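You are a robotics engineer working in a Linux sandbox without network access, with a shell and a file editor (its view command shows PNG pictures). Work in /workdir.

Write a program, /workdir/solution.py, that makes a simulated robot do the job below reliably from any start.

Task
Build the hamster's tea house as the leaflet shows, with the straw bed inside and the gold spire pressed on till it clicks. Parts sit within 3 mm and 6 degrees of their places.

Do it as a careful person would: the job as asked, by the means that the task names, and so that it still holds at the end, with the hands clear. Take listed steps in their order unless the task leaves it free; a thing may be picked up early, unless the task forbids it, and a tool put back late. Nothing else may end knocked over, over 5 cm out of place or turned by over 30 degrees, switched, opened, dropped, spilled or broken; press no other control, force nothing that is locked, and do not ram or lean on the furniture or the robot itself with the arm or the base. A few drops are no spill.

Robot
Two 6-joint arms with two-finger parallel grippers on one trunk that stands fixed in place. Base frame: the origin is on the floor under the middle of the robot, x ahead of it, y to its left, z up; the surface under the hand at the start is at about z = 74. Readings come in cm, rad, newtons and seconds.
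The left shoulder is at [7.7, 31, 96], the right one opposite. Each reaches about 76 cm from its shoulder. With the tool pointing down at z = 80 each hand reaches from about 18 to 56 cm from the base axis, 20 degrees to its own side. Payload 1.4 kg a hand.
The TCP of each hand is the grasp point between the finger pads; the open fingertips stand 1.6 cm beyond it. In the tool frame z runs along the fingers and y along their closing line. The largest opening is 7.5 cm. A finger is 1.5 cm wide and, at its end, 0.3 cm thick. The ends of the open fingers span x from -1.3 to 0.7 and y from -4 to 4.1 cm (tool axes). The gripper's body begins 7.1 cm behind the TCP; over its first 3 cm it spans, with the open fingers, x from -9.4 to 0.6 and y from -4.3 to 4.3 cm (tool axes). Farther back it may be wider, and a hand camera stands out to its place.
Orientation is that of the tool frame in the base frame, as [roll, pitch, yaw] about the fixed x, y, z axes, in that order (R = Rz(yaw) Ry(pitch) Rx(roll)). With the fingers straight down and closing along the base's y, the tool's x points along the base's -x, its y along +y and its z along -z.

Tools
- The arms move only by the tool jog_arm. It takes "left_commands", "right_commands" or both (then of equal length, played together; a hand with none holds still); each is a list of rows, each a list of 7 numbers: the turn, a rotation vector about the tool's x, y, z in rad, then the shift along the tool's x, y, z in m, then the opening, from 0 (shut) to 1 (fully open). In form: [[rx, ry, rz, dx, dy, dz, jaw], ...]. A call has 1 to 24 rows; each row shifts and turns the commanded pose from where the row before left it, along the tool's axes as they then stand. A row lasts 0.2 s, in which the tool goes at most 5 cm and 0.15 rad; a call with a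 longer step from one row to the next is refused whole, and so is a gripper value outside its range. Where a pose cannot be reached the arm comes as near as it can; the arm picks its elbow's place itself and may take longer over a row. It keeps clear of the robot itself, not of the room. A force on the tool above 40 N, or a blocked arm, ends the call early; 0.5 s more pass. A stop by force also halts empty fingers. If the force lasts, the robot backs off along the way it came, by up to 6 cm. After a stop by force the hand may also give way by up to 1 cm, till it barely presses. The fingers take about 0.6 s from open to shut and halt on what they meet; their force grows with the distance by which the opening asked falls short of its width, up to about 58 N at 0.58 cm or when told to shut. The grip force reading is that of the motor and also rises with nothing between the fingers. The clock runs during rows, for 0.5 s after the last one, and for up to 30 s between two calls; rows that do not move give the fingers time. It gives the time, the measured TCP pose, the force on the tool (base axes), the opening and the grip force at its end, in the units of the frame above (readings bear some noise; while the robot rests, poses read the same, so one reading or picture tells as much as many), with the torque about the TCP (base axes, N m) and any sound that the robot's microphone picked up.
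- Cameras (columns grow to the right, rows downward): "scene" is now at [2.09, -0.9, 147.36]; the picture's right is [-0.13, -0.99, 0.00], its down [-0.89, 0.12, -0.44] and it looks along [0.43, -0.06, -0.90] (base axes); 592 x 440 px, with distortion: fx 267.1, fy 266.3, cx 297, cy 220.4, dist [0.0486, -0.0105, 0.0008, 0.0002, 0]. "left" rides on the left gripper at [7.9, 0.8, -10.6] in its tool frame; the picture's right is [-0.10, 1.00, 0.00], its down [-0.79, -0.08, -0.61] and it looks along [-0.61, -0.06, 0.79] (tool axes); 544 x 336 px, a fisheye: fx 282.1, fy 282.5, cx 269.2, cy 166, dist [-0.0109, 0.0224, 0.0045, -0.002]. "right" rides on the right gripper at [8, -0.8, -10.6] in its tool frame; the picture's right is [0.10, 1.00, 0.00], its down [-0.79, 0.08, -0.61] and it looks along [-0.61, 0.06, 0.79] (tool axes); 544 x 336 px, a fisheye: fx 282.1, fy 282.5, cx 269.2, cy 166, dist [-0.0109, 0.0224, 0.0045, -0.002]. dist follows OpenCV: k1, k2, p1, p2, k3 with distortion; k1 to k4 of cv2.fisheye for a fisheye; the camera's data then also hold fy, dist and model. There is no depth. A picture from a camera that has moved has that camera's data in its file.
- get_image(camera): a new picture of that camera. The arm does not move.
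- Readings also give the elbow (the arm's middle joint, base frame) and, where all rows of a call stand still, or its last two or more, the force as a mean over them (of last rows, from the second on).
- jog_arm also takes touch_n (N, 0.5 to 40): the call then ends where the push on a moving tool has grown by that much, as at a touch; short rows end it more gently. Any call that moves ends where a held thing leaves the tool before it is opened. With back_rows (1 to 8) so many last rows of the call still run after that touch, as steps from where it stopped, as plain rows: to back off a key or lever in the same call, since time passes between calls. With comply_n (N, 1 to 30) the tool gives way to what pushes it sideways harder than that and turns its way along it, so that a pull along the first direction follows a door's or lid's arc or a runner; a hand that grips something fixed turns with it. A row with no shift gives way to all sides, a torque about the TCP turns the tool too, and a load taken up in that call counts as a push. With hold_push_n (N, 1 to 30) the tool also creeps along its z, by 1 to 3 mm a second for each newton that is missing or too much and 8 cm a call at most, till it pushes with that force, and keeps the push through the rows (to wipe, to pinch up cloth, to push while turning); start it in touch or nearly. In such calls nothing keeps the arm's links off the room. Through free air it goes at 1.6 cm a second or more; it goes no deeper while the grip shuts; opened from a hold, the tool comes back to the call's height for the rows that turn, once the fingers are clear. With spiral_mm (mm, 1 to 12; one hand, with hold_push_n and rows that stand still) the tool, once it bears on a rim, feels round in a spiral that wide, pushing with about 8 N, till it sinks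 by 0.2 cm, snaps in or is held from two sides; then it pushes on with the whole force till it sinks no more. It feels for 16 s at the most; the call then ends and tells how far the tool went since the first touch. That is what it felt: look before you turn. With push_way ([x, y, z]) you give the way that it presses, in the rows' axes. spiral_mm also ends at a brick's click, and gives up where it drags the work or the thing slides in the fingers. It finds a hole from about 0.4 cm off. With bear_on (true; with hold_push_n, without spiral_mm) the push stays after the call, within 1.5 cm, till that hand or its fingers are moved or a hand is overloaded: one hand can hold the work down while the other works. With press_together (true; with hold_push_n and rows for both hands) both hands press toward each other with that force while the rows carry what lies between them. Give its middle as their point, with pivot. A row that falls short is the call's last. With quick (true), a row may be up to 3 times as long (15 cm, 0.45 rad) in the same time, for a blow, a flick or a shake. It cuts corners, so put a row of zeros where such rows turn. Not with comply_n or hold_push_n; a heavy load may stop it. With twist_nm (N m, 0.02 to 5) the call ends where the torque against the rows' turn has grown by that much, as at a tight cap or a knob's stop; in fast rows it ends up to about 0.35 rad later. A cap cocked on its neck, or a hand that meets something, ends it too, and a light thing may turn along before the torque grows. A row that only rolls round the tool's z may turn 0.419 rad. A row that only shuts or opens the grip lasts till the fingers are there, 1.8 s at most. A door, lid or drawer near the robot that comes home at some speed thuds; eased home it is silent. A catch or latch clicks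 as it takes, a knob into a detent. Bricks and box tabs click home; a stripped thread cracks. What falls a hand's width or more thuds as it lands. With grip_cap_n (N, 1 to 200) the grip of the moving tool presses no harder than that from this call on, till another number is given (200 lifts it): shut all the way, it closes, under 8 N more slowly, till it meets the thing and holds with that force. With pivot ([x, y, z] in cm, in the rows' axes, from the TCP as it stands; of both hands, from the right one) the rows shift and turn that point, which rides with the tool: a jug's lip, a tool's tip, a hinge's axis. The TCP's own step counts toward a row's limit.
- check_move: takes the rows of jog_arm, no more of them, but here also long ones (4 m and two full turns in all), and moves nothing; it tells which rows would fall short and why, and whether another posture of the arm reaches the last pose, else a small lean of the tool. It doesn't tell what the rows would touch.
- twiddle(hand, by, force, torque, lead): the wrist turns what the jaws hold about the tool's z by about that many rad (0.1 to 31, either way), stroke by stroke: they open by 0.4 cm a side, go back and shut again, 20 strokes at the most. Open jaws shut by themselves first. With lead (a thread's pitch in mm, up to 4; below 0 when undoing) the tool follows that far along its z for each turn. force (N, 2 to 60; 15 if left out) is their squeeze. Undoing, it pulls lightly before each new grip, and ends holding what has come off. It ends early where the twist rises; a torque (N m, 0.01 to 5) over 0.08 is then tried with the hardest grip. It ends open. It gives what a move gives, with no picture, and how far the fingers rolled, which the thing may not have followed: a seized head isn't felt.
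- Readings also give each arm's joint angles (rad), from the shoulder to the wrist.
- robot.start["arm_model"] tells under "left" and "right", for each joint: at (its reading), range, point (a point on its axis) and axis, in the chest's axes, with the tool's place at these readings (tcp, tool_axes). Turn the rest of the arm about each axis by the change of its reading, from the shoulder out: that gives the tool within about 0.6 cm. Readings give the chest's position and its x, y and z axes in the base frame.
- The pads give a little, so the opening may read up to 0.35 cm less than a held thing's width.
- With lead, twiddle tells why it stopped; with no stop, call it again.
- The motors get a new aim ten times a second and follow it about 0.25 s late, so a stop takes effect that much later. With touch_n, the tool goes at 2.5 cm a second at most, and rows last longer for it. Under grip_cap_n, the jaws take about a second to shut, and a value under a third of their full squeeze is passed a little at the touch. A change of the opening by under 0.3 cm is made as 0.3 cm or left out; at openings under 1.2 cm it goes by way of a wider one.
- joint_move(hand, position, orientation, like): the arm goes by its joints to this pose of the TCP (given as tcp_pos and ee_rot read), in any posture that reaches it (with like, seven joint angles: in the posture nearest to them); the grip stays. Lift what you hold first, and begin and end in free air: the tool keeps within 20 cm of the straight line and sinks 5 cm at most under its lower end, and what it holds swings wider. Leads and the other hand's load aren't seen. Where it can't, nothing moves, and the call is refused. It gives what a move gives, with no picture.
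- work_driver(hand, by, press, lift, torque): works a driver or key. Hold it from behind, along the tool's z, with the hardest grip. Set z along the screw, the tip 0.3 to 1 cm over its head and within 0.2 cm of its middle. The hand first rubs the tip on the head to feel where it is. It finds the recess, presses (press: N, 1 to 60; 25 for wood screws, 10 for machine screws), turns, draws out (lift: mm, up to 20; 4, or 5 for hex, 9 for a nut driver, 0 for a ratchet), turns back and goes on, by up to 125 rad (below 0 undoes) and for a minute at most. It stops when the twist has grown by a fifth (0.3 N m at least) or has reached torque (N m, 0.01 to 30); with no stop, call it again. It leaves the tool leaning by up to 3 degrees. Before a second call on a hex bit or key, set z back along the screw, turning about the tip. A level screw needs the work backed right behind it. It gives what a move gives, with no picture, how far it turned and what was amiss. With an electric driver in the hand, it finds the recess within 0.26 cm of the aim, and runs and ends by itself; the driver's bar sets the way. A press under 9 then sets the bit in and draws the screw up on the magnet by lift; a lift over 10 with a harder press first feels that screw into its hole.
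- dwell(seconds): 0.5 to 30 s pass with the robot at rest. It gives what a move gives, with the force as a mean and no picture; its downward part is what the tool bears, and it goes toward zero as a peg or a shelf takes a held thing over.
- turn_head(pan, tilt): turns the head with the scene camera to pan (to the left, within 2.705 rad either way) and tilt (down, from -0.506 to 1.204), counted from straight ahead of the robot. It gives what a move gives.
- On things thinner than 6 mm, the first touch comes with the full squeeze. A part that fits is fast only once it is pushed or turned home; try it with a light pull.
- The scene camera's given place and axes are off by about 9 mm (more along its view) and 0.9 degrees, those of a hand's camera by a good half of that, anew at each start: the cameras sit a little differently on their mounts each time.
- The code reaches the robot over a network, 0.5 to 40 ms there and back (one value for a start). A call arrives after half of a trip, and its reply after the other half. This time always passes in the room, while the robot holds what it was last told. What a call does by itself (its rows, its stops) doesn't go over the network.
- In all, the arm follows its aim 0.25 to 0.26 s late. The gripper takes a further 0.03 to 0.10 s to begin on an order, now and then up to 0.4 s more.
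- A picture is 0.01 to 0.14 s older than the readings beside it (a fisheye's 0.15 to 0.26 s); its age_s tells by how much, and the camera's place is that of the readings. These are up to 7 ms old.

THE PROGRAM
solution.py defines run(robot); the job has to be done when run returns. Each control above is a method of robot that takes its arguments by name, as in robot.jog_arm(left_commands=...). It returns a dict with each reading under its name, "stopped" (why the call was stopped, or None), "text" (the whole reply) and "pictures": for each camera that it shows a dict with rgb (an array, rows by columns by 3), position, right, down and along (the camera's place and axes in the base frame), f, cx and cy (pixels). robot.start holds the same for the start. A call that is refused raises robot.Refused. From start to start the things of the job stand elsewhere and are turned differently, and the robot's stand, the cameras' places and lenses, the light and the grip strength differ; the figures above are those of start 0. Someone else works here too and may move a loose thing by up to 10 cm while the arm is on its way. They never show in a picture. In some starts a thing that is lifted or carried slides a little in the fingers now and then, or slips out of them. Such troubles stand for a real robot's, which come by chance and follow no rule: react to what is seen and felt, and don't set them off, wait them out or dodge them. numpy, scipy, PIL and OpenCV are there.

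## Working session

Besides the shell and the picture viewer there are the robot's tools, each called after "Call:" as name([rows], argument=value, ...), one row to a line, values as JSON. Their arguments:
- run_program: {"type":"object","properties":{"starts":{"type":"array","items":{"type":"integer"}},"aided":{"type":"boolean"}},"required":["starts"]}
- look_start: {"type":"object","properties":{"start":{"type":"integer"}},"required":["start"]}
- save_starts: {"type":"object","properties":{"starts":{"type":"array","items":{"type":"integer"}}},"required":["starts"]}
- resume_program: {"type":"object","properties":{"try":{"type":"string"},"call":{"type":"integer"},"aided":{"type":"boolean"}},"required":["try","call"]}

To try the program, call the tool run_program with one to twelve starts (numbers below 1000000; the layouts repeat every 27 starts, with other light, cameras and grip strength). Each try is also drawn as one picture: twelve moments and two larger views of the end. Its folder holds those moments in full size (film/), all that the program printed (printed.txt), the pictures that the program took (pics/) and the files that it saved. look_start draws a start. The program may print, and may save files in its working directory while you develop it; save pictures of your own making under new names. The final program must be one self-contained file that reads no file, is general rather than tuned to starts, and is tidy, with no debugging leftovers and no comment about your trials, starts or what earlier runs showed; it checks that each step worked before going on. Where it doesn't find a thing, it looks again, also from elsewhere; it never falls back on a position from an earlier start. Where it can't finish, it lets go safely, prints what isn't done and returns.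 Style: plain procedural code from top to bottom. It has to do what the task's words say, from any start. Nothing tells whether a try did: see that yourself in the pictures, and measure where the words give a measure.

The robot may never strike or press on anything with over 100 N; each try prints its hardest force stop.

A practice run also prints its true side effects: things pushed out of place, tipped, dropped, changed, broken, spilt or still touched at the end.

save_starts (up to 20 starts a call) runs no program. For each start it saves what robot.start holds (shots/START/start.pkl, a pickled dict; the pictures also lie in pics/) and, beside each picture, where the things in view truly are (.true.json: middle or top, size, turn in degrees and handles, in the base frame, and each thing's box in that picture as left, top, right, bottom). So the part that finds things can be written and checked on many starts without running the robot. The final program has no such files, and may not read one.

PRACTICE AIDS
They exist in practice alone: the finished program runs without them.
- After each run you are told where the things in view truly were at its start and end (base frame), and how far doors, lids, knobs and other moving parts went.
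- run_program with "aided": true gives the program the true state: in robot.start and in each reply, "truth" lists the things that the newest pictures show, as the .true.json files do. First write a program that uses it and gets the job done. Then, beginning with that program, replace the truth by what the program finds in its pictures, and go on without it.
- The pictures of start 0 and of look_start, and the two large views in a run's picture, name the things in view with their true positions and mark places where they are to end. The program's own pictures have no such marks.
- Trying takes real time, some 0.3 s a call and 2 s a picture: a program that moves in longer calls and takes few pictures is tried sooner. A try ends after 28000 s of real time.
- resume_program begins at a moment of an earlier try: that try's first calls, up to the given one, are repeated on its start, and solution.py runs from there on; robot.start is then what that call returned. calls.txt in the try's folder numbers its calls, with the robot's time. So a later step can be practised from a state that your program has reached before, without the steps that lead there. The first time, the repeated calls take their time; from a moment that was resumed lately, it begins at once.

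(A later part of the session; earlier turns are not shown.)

```bash
cd /workdir && cat src/p7_pick.py src/p8_place.py
```

```text
# ---------------------------------------------------------------- picking up

FULL_GRIP = 200  # the cap that leaves the fingers all their force, as pressing needs


def spot(view, part, least=0.4, earlier=()):
    """Takes a part's place from a picture, if it shows there."""
    before = part['R'], part['t']
    if find_in(view, part, earlier) > least:
        part['fixed'], part['lost'] = False, False
        return True
    part['R'], part['t'] = before
    return False


def eye_on(part, point, slopes, across=None):
    """Brings a free hand to where its camera sees a point. Gives the arm, or None if there is no such place."""
    for arm in sorted(free_arms(), key=lambda arm: -arm['side'] * point[1]):
        pose = viewpoint(arm, point + lathe((2, 0.5), n=6), obstacles(part), (24, 28, 33), slopes, across)
        if pose is not None and route(arm, pose) is not None:
            travel(arm, pose)
            set_jaws(arm, 7.5)
            return arm
    return None


def view_of(part, point, slopes=(75, 60, 45), across=None):
    """A view of a point of the table, or None. It keeps its place when the hand moves on."""
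    arm = eye_on(part, point, slopes, across)
    if arm is None:
        return None
    view = look([arm])[0][0]
    attach(view, None)
    return view


def glance(part, point, again=True):
    """Looks for a part near a point; one that shows only at the picture's side gets a second look."""
    view = view_of(part, point)
    if view is None or not spot(view, part, 0.45):
        return False
    return not again or np.linalg.norm(middle_of(part) - point) < 7 or glance(part, middle_of(part), False)


def size_up(part):
    """Looks at a lying spire from its side and from above: one line of sight does not tell whether its tip is down."""
    views = [view_of(part, middle_of(part), slopes, part['R'][:, 2]) for slopes in ((25, 35, 45), (85, 75, 65))]
    return None not in views and spot(views[1], part, 0.45, views[:1])


def locate(part):
    """Finds a part anew: the head's camera gives a hint, and the hands' cameras search the table from there."""
    for arm in S['arms']:
        park(arm)
    hint = middle_of(part)
    if spot(scene_view(), part, 0.15) and glance(part, middle_of(part)):
        return
    points = [np.array([x, y, 0.0]) for x in (-12, 11) for y in (-42, -26, -9, 9, 26, 42)]
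    for point in [hint * [1, 1, 0]] + sorted(points, key=lambda point: np.linalg.norm(point - hint)):
        if glance(part, point):
            return
    part['lost'] = True
    raise Trouble('the %s is nowhere to be seen' % part['kind']['name'])


def hidden(view, part):
    """Whether other things keep most of a part from a camera."""
    return len(outline(view, sights(), [part])['point']) < 0.25 * len(outline(view, [part], [part])['point'])


def recheck(arm, part, thorough):
    """Looks at a part from the hand over it, and all round it if it is not quite there. Tells whether its place is known."""
    if part['fixed']:
        views, share = look([arm], part, leeway((0.08, 0.15, 0.03), (1, 3, 2)), part['t'] + 0.5 * Z)
        return share > 0.3 or spot(views[0], part)
    views, share = look([arm], part, resting_spread(part, 0.3, 4), middle_of(part))
    if share > 0.5 and not thorough or hidden(views[0], part):
        return not thorough
    return spot(views[0], part) or share > 0.35


def nearest_turn(part, hold, pose):
    """Renames the part's like sides so that the hold comes nearest to a pose of the tool. Gives the hold's pose."""
    turns = part['kind']['turns']
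    part['R'] = max((part['R'] @ rz(2 * np.pi * k / turns) for k in range(turns)), key=lambda R: np.trace(R @ hold[0] @ pose[0].T))
    return chain(world(part), hold)


def lift_neighbour(part, seats):
    """Where a part in its holder is in the way of a loose part, one hand holds it aside. Gives the other hand's grip."""
    waiting = [thing for thing in S['things'][2:] if thing['fixed'] and not thing['built']]
    for neighbour in waiting if not part['fixed'] and len(free_arms()) == 2 else ():
        home = world(neighbour)
        if np.linalg.norm(home[1] - part['t']) < 14:
            neighbour['t'] = home[1] - 50 * Z
            plan, neighbour['t'] = plan_move(part, seats, 1, []), home[1]
            if plan is not None:
                neighbour.update(arms=[other(plan['arm'])], holder=seats_at(neighbour['kind'], home, 1.0))
                try:
                    park(pick(neighbour, neighbour['holder']))
                finally:
                    del neighbour['arms']
                return plan
    return None


def approach(part, seats):
    """Brings a hand close over the part and looks, till the part lies as the grip was planned for."""
    for attempt in range(6):
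        if part['lost'] or not (attempt or part['fixed'] or any_grip(part)):
            locate(part)
        thorough = not size_up(part) if part['kind'] is SPIRE and part['R'][2, 2] < 0.9 else attempt == 0
        plan = plan_move(part, seats, 2, []) or plan_draw(part) or lift_neighbour(part, seats)
        if plan is None:
            part['lost'] = not part['fixed']
            raise Trouble('there is no way to grip the ' + part['kind']['name'])
        arm, planned = plan['arm'], chain(world(part), plan['hold'])
        log('plan', arm['name'], plan['cost'], 'open', plan['opening'], 'lean', degrees_between(planned[0][:, 2], -Z), show(planned), 'to', show(plan['seat']), plan['seat'][2:])  #D
        part['failures'].append((arm, planned[0]))
        set_jaws(arm, plan['opening'])
        travel(arm, lifted(planned, 4))
        for close in (False, True):
            part['lost'] = not recheck(arm, part, thorough and not close)
            pose = nearest_turn(part, plan['hold'], planned)
            moved = difference(pose, planned, FINGER_END * Z)
            if part['lost'] or np.linalg.norm(moved[:3]) > 0.7 or np.linalg.norm(moved[3:]) > 0.15:
                break
            if close:
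                return plan
            glide(arm, lifted(pose, 1.8), 1.0)
        if attempt == 0 or not part['lost']:
            part['failures'].pop()
    raise Trouble('the %s does not lie still' % part['kind']['name'])


def grasp(part, plan):
    """Goes down on the part and shuts the fingers, which square it up between them."""
    arm, goal = plan['arm'], chain(world(part), plan['hold'])
    trim(arm, lifted(goal, 1.5), FINGER_END * Z, (0.15, 0.5, 2, 2))
    glide(arm, lifted(goal, 0.4), 0.7)
    trim(arm, goal, FINGER_END * Z, (0.1, 0.1, 1.5, 1.5))
    log('grasp miss', difference(goal, world(arm['tool']), FINGER_END * Z))  #D
    arm['width'] = plan['width']
    set_jaws(arm, 0, grip_cap_n=20 if part['kind'] is BED else FULL_GRIP if part['kind'] is SPIRE and plan['seat'][2] else 35)
    log('gap', arm['gap'], 'force', S['reply'][arm['name'] + '_grip_force'])  #D
    if not holding(arm):
        raise Trouble('the fingers have missed the ' + part['kind']['name'])
    part['from'] = (*world(part), part['fixed'])
    attach(part, arm['tool'])
    point = part['R'] @ plan['point'] + part['t']
    part['R'] = rotm(np.cross(part['R'] @ plan['hold'][0][:, 1], Y)) @ part['R']
    part['t'] = point * [1, 0, 1] - part['R'] @ plan['point']
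    arm['held'], arm['bound'], part['fixed'] = part, plan['seat'], False


def draw_out(part, plan):
    """Sets the fingertips to a part and draws it a little way."""
    arm, pose, tips = plan['arm'], chain(world(part), plan['hold']), FINGER_END * Z
    trim(arm, lifted(pose, 1.2), tips, (0.07, 0.2, 2, 2))
    trim(arm, lifted(pose, 0.7), tips, (0.1, 0.1, 2, 2))
    trim(arm, lifted(pose, 0.3), tips, (0.07, 0.07, 2, 2))
    trim(arm, pose, tips, (0.12, 0.05, 3, 3), 5)
    log('astride', difference(pose, world(arm['tool']), tips), S['reply'][arm['name'] + '_contact_force'])  #D
    S['robot'].get_image(camera=arm['name'])  #D
    for share in np.linspace(0, 1, 7)[1:] ** 1.5:
        trim(arm, drawn(pose, share * plan['way']), tips, (0.08 + 0.15 * share, 0.08, 3, 3), 4)
        log('drawn', difference(pose, world(arm['tool']), tips), S['reply'][arm['name'] + '_contact_force'])  #D
        S['robot'].get_image(camera=arm['name'])  #D
    rest(arm)
    rise(arm, 4, 0.5)
    part['t'], part['failures'] = part['t'] + 0.7 * plan['way'], []
    part['lost'] = not recheck(arm, part, True)


def pick(part, seats):
    """Takes a part up. Gives the arm, which is bound for one of the seats or for a place on the way."""
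    for _ in range(4):
        plan = approach(part, seats)
        if 'way' not in plan:
            grasp(part, plan)
            rise(plan['arm'], 3.5, 0.5)
            return plan['arm']
        draw_out(part, plan)
    raise Trouble('the %s cannot be drawn clear' % part['kind']['name'])


# ---------------------------------------------------------------- putting in place

SHOULDER = np.eye(6)[1]
STIFFNESS = np.array([80, 80, 80, 10, 10, 10]) * 100.0  # N cm per rad


def over(arm, seat, height=0.0):
    """The tool's pose that has the held part at this height over the seat."""
    return chain(lifted(seat, height), undo((arm['held']['R'], arm['held']['t'])))


def lead_point(arm):
    """The point of the held part that meets the seat first, in the tool's frame."""
    return arm['held']['R'] @ arm['held']['kind']['entry'] + arm['held']['t']


def height_over(arm, seat):
    return -difference(over(arm, seat), world(arm['tool']), lead_point(arm))[2]


def seat_for(arm, seats):
    """The seat that is easiest to reach with the part as it is held, or None."""
    part = arm['held']
    costs = [strain(arm, over(arm, seat), seat[2] + HOVER) + 0.8 * seat[3] for seat in seats]
    for k in np.argsort(costs)[:40]:
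        there = node(*seats[k][:2], part['model'])
        if costs[k] < np.inf and finger_room(arm, over(arm, seats[k]), there, arm['width'], obstacles(part))[0] < np.inf:
            return seats[k]
    return None


def watch(arm, seat):
    """Brings the other hand to where its camera sees the held part go into the seat, across the holder's own view."""
    part, watcher = arm['held'], other(arm)
    sort = part['kind']
    if watcher['held'] is not None:
        return [arm]
    poses = [over(arm, seat, height) for height in (0, seat[2] + HOVER)]
    entry = seat[1] + sort['entry'] + seat[2] * Z
    points = entry + np.array([[x, y, z] for x in SIGNS for y in SIGNS for z in (0.3, 1.5)]) * [sort['span'], sort['span'], 1]
    pose = viewpoint(watcher, points, obstacles(part) + arm['fingers'] + arm['body'], (24, 28, 33, 39, 46, 53),
                     (35, 25, 45, 55, 15, 5), entry - world(arm['eye'])[1], [joints_for(arm, pose)[0] for pose in poses])
    log('watch', pose and show(pose))  #D
    if pose is None:
        return [arm]
    travel(watcher, pose)
    if watcher['gap'] < 6:
        set_jaws(watcher, 7.5)
    return [arm, watcher]


def look_at_load(arms, scale):
    """Finds how the part sits between the pads, where it may have slid or swivelled."""
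    part = arms[0]['held']
    spread = leeway((0.2, 0.04, 0.2), (0.8, 2 if part['kind'] is SPIRE else 4, 3 if part['kind'] is TOP_ROOF else 0.8))
    return look(arms, part, scale * spread, Z, 4 + 8 * scale)[0]


def on_arc(arm, seat, height):
    """The tool's pose at a height over a seat's mouth, on the arc by which the shoulder alone lowers the part into it."""
    q = joints_for(arm, over(arm, seat, seat[2] - 0.05))[0]
    rate = difference(tool_pose(arm, q + 1e-3 * SHOULDER), tool_pose(arm, q), lead_point(arm))[2] * 1e3
    return tool_pose(arm, q + (height + 0.05) / rate * SHOULDER)


def line_up(arms, seat, height, coarse):
    """Brings the held part to a height over its seat's mouth, as the cameras see it."""
    arm = arms[0]
    slack = np.array([0.09 if coarse else 0.06, 0.2, 1.0, np.clip(4 / arm['held']['kind']['span'], 0.6, 2)])
    for turn in range(6):
        goal, point = over(arm, seat, seat[2] + height) if coarse else on_arc(arm, seat, height), lead_point(arm)
        log('line up', coarse, turn, difference(goal, world(arm['tool']), point) * [1, 1, 1, 57, 57, 57])  #D
        if turn and not joint_step(arm, goal, point, 1.5 * slack).any():
            return
        if joints_for(arm, over(arm, seat, seat[2] + height))[1] < 0.2:
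            raise Trouble('the seat is out of reach with this grip')
        if turn == 0 and height_over(arm, seat) > seat[2] + height + 1:
            glide(arm, lifted(goal, 0.3), 0.8)
        trim(arm, goal, point, slack * [1, 1, 1.3, 1] if turn else slack * [1.6, 1, 0.7, 1])
        look_at_load(arms, 0.4)
    if np.linalg.norm(difference(goal, world(arm['tool']), lead_point(arm))[:2]) > 0.4:
        raise Trouble('the %s cannot be lined up' % arm['held']['kind']['name'])


def lower(arm, seat):
    """Lets the held part down, by small taps till it has entered the seat or they fail, and then with a light push.
    Gives the height at which it has come to rest."""
    point, stick = lead_point(arm), arm['stick'].copy()
    stalled, least = 0, np.inf
    while stalled < 9:
        height = height_over(arm, seat)
        stalled, least = stalled + 1 if height > least - 0.03 else 0, min(least, height)
        log('  lower', height, difference(over(arm, seat), world(arm['tool']), point) * [1, 1, 1, 57, 57, 57], 'F', S['reply'][arm['name'] + '_contact_force'])  #D
        if height < 0.03:
            break
        if height > seat[2] - 0.25:
            step = joint_step(arm, on_arc(arm, seat, height - seat[2] - 0.14), point, (0.09, 0.05, 2, 2))
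            if stalled < 4:
                tap(arm, step)
            else:
                nudge(arm, step + 0.004 * SHOULDER, 2.0)
        else:
            goal = over(arm, seat, max(height - (0.35 if height > seat[2] - 0.8 or height < 1 else 0.8), -0.15))
            nudge(arm, joint_step(arm, goal, point, (0.15, 0.1, 1.5, 1.5)), 2.0)
    arm['stick'] = stick
    return height


def clicked():
    return 'snap' in S['heard'] or 'click' in S['heard']


def unhand(arm):
    """Opens the fingers where they are."""
    part, arm['held'] = arm['held'], None
    rest(arm)
    if part is not None:
        attach(part, None)
    set_jaws(arm, max(arm['gap'], arm['width']) + 1.2)


def grip_firmly(arm):
    """Grips a part that stands in its seat anew, if the hold is weak or so low that the fingers would bear on its base."""
    part = arm['held']
    R, t = world(part)
    lowest = ((hand_points(arm, arm['q'], arm['gap'])[0] - t) @ R[:, 2]).min()
    log('lowest', lowest, S['reply'][arm['name'] + '_grip_force'])  #D
    if lowest < 0.2 or S['reply'][arm['name'] + '_grip_force'] < 42:
        unhand(arm)
        trim(arm, lifted(world(arm['tool']), max(0.55 - lowest, 0)), FINGER_END * Z, (0.08, 0.1, 2, 2))
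        attach(part, arm['tool'])
        arm['held'] = part
        set_jaws(arm, 0, grip_cap_n=FULL_GRIP)
        log('gap', arm['gap'], 'force', S['reply'][arm['name'] + '_grip_force'])  #D


def press(arm, seat):
    """Pushes the held part straight down, harder and harder, till it clicks or more gives way than the arm's own play."""
    part = arm['held']
    stood = world(part)
    grip_firmly(arm)
    for force in range(4, 36, 2):
        give = -force * joint_slopes(arm, lead_point(arm))[2] / STIFFNESS
        if (clicked() or height_over(arm, seat) < -0.7 - 0.04 * force
                or not command(arm, [arm['q'] + give + np.clip(give, -FRICTION, FRICTION)] * 2)):
            break
        log('  press', force, height_over(arm, seat), difference(over(arm, seat), world(arm['tool']), lead_point(arm)) * [1, 1, 1, 57, 57, 57], 'F', S['reply'][arm['name'] + '_contact_force'], clicked())  #D
    rest(arm)
    if height_over(arm, seat) < 0:
        part['R'], part['t'] = chain(undo(world(arm['tool'])), (stood[0], np.r_[stood[1][:2], seat[1][2]]))


def insert(arms, seat):
    """Lines the held part up and lowers it. Where it catches on the rim, it is lifted and tried a little to the side."""
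    arm, S['heard'], mouth = arms[0], '', seat[2]
    pins = arm['held']['kind']['pins'] * (mouth > 1)
    for aside in [np.zeros(3)] * 2 + list(lathe((0.08, 0), n=6)[[0, 3, 1, 4, 2, 5]]):
        aimed = (seat[0], seat[1] + aside, mouth, seat[3])
        if pins:
            line_up(arms, aimed, pins + 0.4, True)
        line_up(arms, aimed, 0.45, False)
        lower(arm, aimed)
        look_at_load(arms, 0.4)
        height = height_over(arm, seat)
        log('lowered', height, difference(seat, world(arm['held'])) * [1, 1, 1, 57, 57, 57])  #D
        for _ in range(2 if arm['held']['kind'] is SPIRE and height < seat[2] - 0.12 else 0):
            if not clicked():
                press(arm, seat)
        if clicked() if arm['held']['kind'] is SPIRE else height < np.interp(seat[2], (0.3, 1, 7), (0.18, 0.35, 0.7)):
            return
        mouth = np.clip(height, seat[2], seat[2] + 0.3)
        rise(arm, max(mouth + pins + 1 - height, 0.5), 0.5)
        anchor(arm)
        look_at_load(arms, 1)
    raise Trouble('the %s does not go in' % arm['held']['kind']['name'])


def let_go(arm):
    unhand(arm)
    rise(arm, 4, 0.8)


def set_down(arm, seat):
    """Puts the held part on the mat."""
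    part = arm['held']
    look_at_load([arm], 1)
    glide(arm, over(arm, seat, 0.8), 0.8)
    trim(arm, over(arm, seat, 0.5), lead_point(arm), (0.3, 0.2, 1.5, 3))
    lower(arm, seat)
    let_go(arm)
    if part['R'][2, 2] > 0.9:
        part['R'], part['t'] = on_mat(part['kind'], rotm(np.cross(part['R'][:, 2], Z)) @ part['R'], middle_of(part) * [1, 1, 0])
    if not recheck(arm, part, True):
        raise Trouble('the %s has rolled away' % part['kind']['name'])


def sits(arms, part, seat):
    """Whether the cameras see a part in its place, and not stuck on its way down."""
    home = part['R'], part['t'] = lifted(seat, -seat[3])
    views, share = look(arms, part, leeway(0.1, 1.2), home[1])
    for height in np.arange(seat[3], 0.3, -0.4):
        best, part['R'], part['t'] = dict(part), *lifted(home, height)
        stuck = fit_widening(part, views, [part], leeway(0.12, 1.2), part['t'], 6, 3, (1,))
        log('  stuck at', height, stuck, part['t'][2] - home[1][2])  #D
        if stuck > max(share + 0.1, 0.6):
            share = stuck
        else:
            part.update(best)
    miss = difference(home, world(part))
    log('placed', share, miss * [1, 1, 1, 57, 57, 57])  #D
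    part['fixed'] = share > 0.3
    return share > 0.3 and np.linalg.norm(miss[:3]) < 0.28 and np.degrees(np.linalg.norm(miss[3:])) < 4


def stays(arms, part, seat):
    """Whether a part that has been let go sits in its place, as the hands see it from where they are or from elsewhere."""
    if sits(arms, part, seat):
        return True
    top = seat[1] + (part['model']['hi'][:, 2].max() - seat[3]) * Z
    for slopes in ((50, 40, 60), (25, 35, 15)):
        arm = eye_on(part, top, slopes, seat[0][:, 1])
        if arm is not None and sits([arm], part, seat):
            return True
    return False


def place(arm, seat, base):
    """Takes the held part to a seat, which is on the board or on a base, and sees that it stays there."""
    part = arm['held']
    travel(arm, over(arm, seat, seat[2] + HOVER))
    if not seat[2]:
        return set_down(arm, seat)
    arms = watch(arm, seat)
    views = look_at_load(arms, 1)
    if base is not None:
        on_base = chain(undo(world(base)), seat)
        fit_widening(base, views, [base], leeway((0.1, 0.1, 0.05), (0.5, 0.5, 1)), base['t'], 6, 3, (1,))
        seat = (*chain(world(base), on_base), *seat[2:])
    try:
        insert(arms, seat)
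    except Trouble:
        if holding(arm):  # otherwise the part may yet have dropped into its seat
            raise
    let_go(arm)
    if not stays(arms, part, seat):
        raise Trouble('the %s has not stayed in its place' % part['kind']['name'])
    if part['kind'] is SPIRE and not clicked():
        raise Trouble('the spire has not clicked')
```

```bash
cd /workdir && cat src/p9_job.py; cat ov.py; ls runs/034_start273/pics | wc -l;  ls runs/034_start279/pics | wc -l
```

```text
# ---------------------------------------------------------------- the job

def new_part(sort, at=None):
    """A part in its holder, or one that has yet to be found."""
    part = node(t=(0, 0, -50) if at is None else at, model=sort['model'])
    part.update(kind=sort, fixed=at is not None, lost=at is None, built=False, failures=[])
    S['things'].append(part)
    return part


def set_board(board):
    """Takes the board's pose in the robot's frame into each arm's faults."""
    R, t = undo(board)
    S['backdrop'] = [node(R, t, CHEST)]  # what could be mistaken for parts
    for arm in S['arms']:
        arm['fault'][0], arm['fault'][6:9] = rotv(R)[2], R @ arm['foot'] + t - arm['foot']
    take_readings(S['reply'])


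def set_up(robot):
    S.update(robot=robot, reply=robot.start, heard='', gain={}, scene=node(), room=[node(model=TABLE), node(model=ROOM_WALL)],
             arms=[new_arm(robot.start, 'left', 1), new_arm(robot.start, 'right', -1)],
             things=[dict(node(model=model), fixed=True) for model in (board_model(), floor_model())])
    S['parts'] = dict(
        bed=[new_part(BED)], posts=[new_part(POST, at) for at in POST_HOLDERS],
        paper=[new_part(LONG_WALL, PAPER_HOLDER)], doorway=[new_part(LONG_WALL, DOOR_HOLDER)],
        windows=[new_part(SHORT_WALL, at) for at in WINDOW_HOLDERS], railings=[new_part(RAIL, at) for at in RAIL_HOLDERS],
        wide_roof=[new_part(WIDE_ROOF)], storey=[new_part(STOREY)], top_roof=[new_part(TOP_ROOF)], spire=[new_part(SPIRE)])
    set_board((np.eye(3), np.array([45, 0, MAT_HEIGHT])))


def survey():
    """Finds the board and tells the hands where they are."""
    first = [make_view(S['robot'].start['pictures'][arm['name']], arm['name'], arm['eye']) for arm in S['arms']]
    for arm in S['arms']:
        anchor(arm)
        set_jaws(arm, 7.5)
        if not follow(arm, paced(straight(arm, world(arm['tool']), parked(arm)), 3.5)):
            raise Trouble('the %s arm was stopped' % arm['name'])
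    for pan, tilt in ((0, 1.05), (0.3, 0.9), (-0.3, 0.9), (0, 0.7)):
        S['robot'].turn_head(pan=pan, tilt=tilt)
        S['robot'].dwell(seconds=0.5)
        board = find_board(S['robot'].get_image(camera='scene')['pictures']['scene'])
        if board is not None:
            break
    else:
        raise Trouble('the mat with the kit is not to be seen')
    set_board(board)
    find_leaflet(scene_view())
    for arm, start_view in zip(S['arms'], first):
        for y in (4, 14, -4):
            travel(arm, viewpoint(arm, np.array([[0, y * arm['side'], DECK]]), [], (32, 35), (70, 60, 50)))
            rest(arm, 3)
            if calibrate(arm, [start_view, take_view(arm['name'], arm['eye'])]) > 0.6 and look([arm])[0][0]['share'] > 0.3:
                break
        else:
            raise Trouble('the %s hand does not recognise the board' % arm['name'])
        park(arm)


def take_stock():
    """Notes where the loose parts lie. What the head's camera does not show plainly, a hand's camera looks for."""
    view, loose = scene_view(), [S['parts'][name][0] for name in ('wide_roof', 'top_roof', 'storey', 'bed', 'spire')]
    unsure = [part for part in loose if not spot(view, part, 0.6)]
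    snap([view], outline(view, sights(), S['things'], 3), 'scene')  #D
    for part in unsure:
        try:
            locate(part)
        except Trouble as trouble:
            print('Left for later:', trouble)


def steps():
    """The leaflet's steps: a part, what it goes on (the board if nothing is named), its turn and place on that, and how deep."""
    parts = S['parts']
    todo = [(parts['bed'][0], None, 0, (MIDDLE, 0, DECK), 0.3)]
    todo += [(post, None, 0, at, 1.0) for post, at in zip(parts['posts'], POST_HOLES)]
    todo += [(wall, None, np.pi / 2, (MIDDLE, y, DECK), 7.2) for wall, y in zip(parts['windows'], (-SIDE, SIDE))]
    todo += [(parts['doorway'][0], None, 0, (FRONT, 0, DECK), 7.2), (parts['paper'][0], None, 0, (BACK, 0, DECK), 7.2)]
    todo += [(rail, None, 0, (VERANDA, y, 0.2), 1.0) for rail, y in zip(parts['railings'], (5, -5))]
    return todo + [(parts['wide_roof'][0], None, 0, (MIDDLE, 0, DECK + 6.55), 1.0),
                   (parts['storey'][0], parts['wide_roof'][0], 0, (0, 0, 1.2), 1.7),
                   (parts['top_roof'][0], parts['storey'][0], 0, (0, 0, 2.8), 0.8),
                   (parts['spire'][0], parts['top_roof'][0], 0, (0, 0, 4.2), 0.9)]


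def resting_places(part):
    return [seat for _, seats in stations(part)[:100] for seat in seats]


def recover():
    """After a step has gone wrong: draws the hands up, and gives up a part that is no longer between the fingers."""
    for arm in S['arms']:
        part = arm['held']
        if part is not None and holding(arm):
            rise(arm, 2, 0.8)
        elif part is not None or arm['jaw'] == 0:
            let_go(arm)
            if part is not None and np.linalg.norm((part['t'] - part['from'][1])[:2]) < 1:
                part['R'], part['t'], part['fixed'] = part['from']
            elif part is not None:
                (part['R'], part['t']), part['lost'] = on_mat(part['kind'], part['R'], part['t'] * [1, 1, 0]), True


def bring(part, seats, base=None):
    """Brings a part to one of the seats, by way of others where it has to be gripped anew."""
    setbacks, upset = 0, False
    for _ in range(14):
        try:
            if upset:
                recover()
                upset = False
            arm = next((arm for arm in S['arms'] if arm['held'] is part), None)
            if arm is None:
                arm = pick(part, seats)
            else:
                look_at_load([arm], 1)
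                seat = None if setbacks in (3, 6) else seat_for(arm, seats)
                arm['bound'] = seat or seat_for(arm, resting_places(part)) or arm['bound']
            arrived = any(np.array_equal(arm['bound'][1], seat[1]) for seat in seats)
            place(arm, arm['bound'], base if arrived else None)
            part['failures'], aside = [], other(arm)['held']
            if aside is not None:
                bring(aside, aside['holder'])
            if arrived:
                return
        except Trouble as trouble:
            log('TROUBLE', trouble)  #D
            setbacks, upset = setbacks + 1, True
            if setbacks > 7:
                raise
    raise Trouble('the %s cannot be brought to its place' % part['kind']['name'])


def lay_down(arm):
    """Lets go of a part safely: in a holder or on a free spot if one can be reached, else on what lies under it."""
    part = arm['held']
    seat = seat_for(arm, resting_places(part))
    try:
        if seat is not None:
            place(arm, seat, None)
    except Trouble:
        recover()
    if arm['held'] is not None:
        R, t = world(part)
        points = part['kind']['skin'] @ R.T + t
        air = (points[:, 2] - ground(t, 2 * part['kind']['radius'], obstacles(part))(points)).min()
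        glide(arm, lifted(world(arm['tool']), 0.2 - air), 0.8)
        let_go(arm)


def empty_hands():
    for arm in S['arms']:
        if arm['held'] is not None:
            lay_down(arm)


def clear_the_way(part, later):
    """Moves a loose part to a free place now, if the house, the mat or the later parts will be in the way of gripping it."""
    things, S['things'] = S['things'], S['things'][:2] + [node(model=HOUSE)] + later
    hemmed_in = not part['lost'] and any_grip(part, 16) is None
    S['things'] = things
    log('hemmed in', part['kind']['name'], hemmed_in)  #D
    try:
        if hemmed_in and resting_places(part):
            bring(part, resting_places(part))
    except Trouble as trouble:
        print('Left for later:', trouble)
        recover()
        empty_hands()


def install(part, base, yaw, at, depth):
    """A wall is let go before it is quite down. It slides the rest of the way, and only if it runs in both grooves."""
    pose = chain(world(base or node()), (rz(yaw), np.array(at, float)))
    drops = (2, 3, 4.5) if depth > 5 else (0,)
    bring(part, [seat for drop in drops for seat in seats_at(part['kind'], pose, depth, drop)], base)
    part['built'] = True


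def withdraw():
    """Leaves both hands empty and clear of the work."""
    for action in (recover, empty_hands, lambda: park(S['arms'][0]), lambda: park(S['arms'][1])):
        try:
            action()
        except (Trouble, S['robot'].Refused) as trouble:
            print('While withdrawing:', trouble)


def run(robot):
    robot = Recorder(robot)  #D
    cv2.setNumThreads(1)
    set_up(robot)
    try:
        survey()
        take_stock()
        checkpoint('surveyed')  #D
        late = [step[0] for step in steps()[-3:]]
        for k in (2, 1, 0):
            clear_the_way(late[k], late[k + 1:])
        for step in steps():
            S['next'] = sum(step[0]['built'] for step in steps()); checkpoint('step %d %s' % (S['next'], step[0]['kind']['name']))  #D
            install(*step)
        print('The tea house is built.')
    except (Trouble, robot.Refused) as trouble:
        log(traceback.format_exc())  #D
        print('Stopped: %s. Not in place: %s.' % (trouble, ', '.join(step[0]['kind']['name'] for step in steps() if not step[0]['built'])))
    withdraw()
    view = scene_view(); snap([view], outline(view, sights(), S['things'], 3), 'end'); checkpoint('end')  #D


# ov.py RUN scale ncols name[:x0,y0,x1,y1] ...   (names are prefixes after o_; coordinates in the 2x overlay)
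import sys,glob,cv2
from show import grid
run=sys.argv[1]; sc=float(sys.argv[2]); ims=[]
for a in sys.argv[4:]:
    n,*c=a.split(':'); num,*rest=n.split('_')
    d=run if '/' in run else glob.glob(f'runs/{run}*')[0]
    for f in sorted(glob.glob(f"{d}/o_{int(num):04d}_{'_'.join(rest)}*.jpg")):
        im=cv2.imread(f)
        if c: x0,y0,x1,y1=map(int,c[0].split(',')); im=im[y0:y1,x0:x1]
        im=cv2.resize(im,None,fx=sc,fy=sc,interpolation=cv2.INTER_AREA if sc<1 else cv2.INTER_CUBIC)
        cv2.putText(im,f.split('o_')[-1][:-4],(5,20),0,0.6,(0,255,255),2); ims.append(im)
grid(ims,int(sys.argv[3]))
392
1320
```

```bash
cd /workdir && cat show.py; ls runs/034_start273/pics/*.png | sed 's/.*\///' | tr '\n' ' ' | cut -c1-3000; echo; cat runs/034_start273/pics/$(ls runs/034_start273/pics | grep json | sed -n 60p); awk '$2>380 && $2<600 && /get_image/' runs/034_start273/calls.txt | tr '\n' ';'
```

```text
import pickle,cv2,numpy as np,sys,json,glob
def pic(run,n):
    f=glob.glob(f'runs/{run}*/pics/{int(n):03d}_*.png')[0]
    P=json.load(open(f[:-3]+'json')); P={k:(np.array(v) if isinstance(v,list) else v) for k,v in P.items()}
    P['rgb']=cv2.imread(f)[...,::-1].copy(); P['cam']=f.split('_')[-1][:-4]; return P
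def grid(ims,nc,out='v/a.png'):
    H=max(i.shape[0] for i in ims); W=max(i.shape[1] for i in ims)
    ims=[np.pad(i,((0,H-i.shape[0]),(0,W-i.shape[1]),(0,0))) for i in ims]
    while len(ims)%nc: ims.append(np.zeros_like(ims[0]))
    cv2.imwrite(out,np.vstack([np.hstack(ims[i:i+nc]) for i in range(0,len(ims),nc)]))
if __name__=='__main__':
    # show.py run scale ncols n[:x0,y0,x1,y1 in the turned picture] ...
    run=sys.argv[1]; sc=float(sys.argv[2]); nc=int(sys.argv[3]); ims=[]
    for a in sys.argv[4:]:
        n,*c=a.split(':'); P=pic(run,n); im=P['rgb'][...,::-1]
        if P['cam']!='scene': im=im[::-1,::-1]
        if c: x0,y0,x1,y1=map(int,c[0].split(',')); im=im[y0:y1,x0:x1]
        im=cv2.resize(im,None,fx=sc,fy=sc,interpolation=cv2.INTER_CUBIC)
        cv2.putText(im,n,(5,20),0,0.6,(0,255,255),2); ims.append(im)
    grid(ims,nc)
000_left.png 000_right.png 000_scene.png 011_scene.png 012_scene.png 017_left.png 019_left.png 026_right.png 028_right.png 031_scene.png 032_scene.png 038_left.png 041_scene.png 047_left.png 053_right.png 061_right.png 065_right.png 081_right.png 082_left.png 088_right.png 089_left.png 098_right.png 099_left.png 1002_left.png 105_right.png 106_left.png 112_left.png 115_left.png 133_left.png 134_right.png 140_left.png 141_right.png 145_left.png 146_right.png 163_left.png 164_right.png 169_left.png 170_right.png 176_left.png 179_left.png 202_left.png 203_right.png 210_left.png 211_right.png 220_left.png 221_right.png 226_left.png 227_right.png 233_left.png 236_left.png 249_left.png 250_right.png 256_left.png 257_right.png 262_left.png 263_right.png 266_left.png 267_right.png 285_left.png 286_right.png 292_left.png 293_right.png 298_left.png 301_left.png 312_left.png 313_right.png 320_left.png 321_right.png 333_left.png 334_right.png 339_left.png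 340_right.png 346_left.png 349_left.png 370_left.png 371_right.png 375_left.png 376_right.png 382_left.png 383_right.png 386_left.png 387_right.png 416_left.png 417_right.png 423_left.png 424_right.png 429_left.png 432_left.png 446_scene.png 451_left.png 456_left.png 461_left.png 467_left.png 472_left.png 477_left.png 482_left.png 488_left.png 493_right.png 498_right.png 503_right.png 509_right.png 515_right.png 520_right.png 525_right.png 529_scene.png 534_left.png 539_right.png 544_right.png 549_left.png 555_right.png 560_left.png 565_right.png 571_left.png 577_right.png 582_left.png 587_right.png 592_left.png 597_right.png 603_right.png 608_left.png 611_scene.png 616_left.png 621_right.png 626_right.png 631_left.png 637_right.png 643_left.png 648_right.png 653_right.png 659_left.png 665_right.png 670_left.png 675_right.png 680_left.png 685_right.png 690_left.png 694_scene.png 699_left.png 704_right.png 709_right.png 715_right.png 720_right.png 726_right.png 731_right.png 736_right.png 741_left.png 747_left.png 753_left.png 759_left.png 764_left.png 769_left.png 771_scene.png 776_left.png 781_left.png 786_left.png 792_left.png 797_right.png 803_left.png 809_left.png 814_left.png 819_right.png 824_right.png 829_left.png 834_right.png 839_right.png 844_right.png 850_right.png 853_scene.png 858_right.png 863_right.png 868_right.png 873_left.png 878_right.png 883_left.png 888_right.png 895_left.png 900_right.png 905_right.png 910_left.png 915_left.png 920_right.png 925_left.png 928_scene.png 933_right.png 938_right.png 943_right.png 948_right.png 953_right.png 959_right.png 964_left.png 969_right.png 975_right.png 980_left.png 985_left.png 991_left.png 997_left.png 

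{"position": [44.6, -23.49, 85.97], "right": [-0.9682, 0.2414, -0.0658], "down": [-0.071, -0.0126, 0.9974], "along": [0.24, 0.9704, 0.0293], "f": 282.1, "cx": 269.2, "cy": 166.0, "fy": 282.5, "dist": [-0.0109, 0.0224, 0.0045, -0.002], "model": "fisheye", "age_s": 0.197}296 380.9 s get_image;297 381.2 s get_image;302 388.2 s get_image;303 388.5 s get_image;308 398.0 s get_image;311 401.4 s get_image;330 434.7 s get_image;331 435.0 s get_image;335 438.5 s get_image;336 438.7 s get_image;342 444.8 s get_image;343 445.0 s get_image;346 447.7 s get_image;347 447.9 s get_image;375 473.8 s get_image;376 474.1 s get_image;381 481.5 s get_image;382 481.8 s get_image;387 490.8 s get_image;390 494.1 s get_image;403 520.0 s get_image;408 528.9 s get_image;413 536.5 s get_image;418 543.3 s get_image;423 550.6 s get_image;428 558.9 s get_image;433 567.8 s get_image;438 576.4 s get_image;443 584.9 s get_image;448 594.6 s get_image;
```

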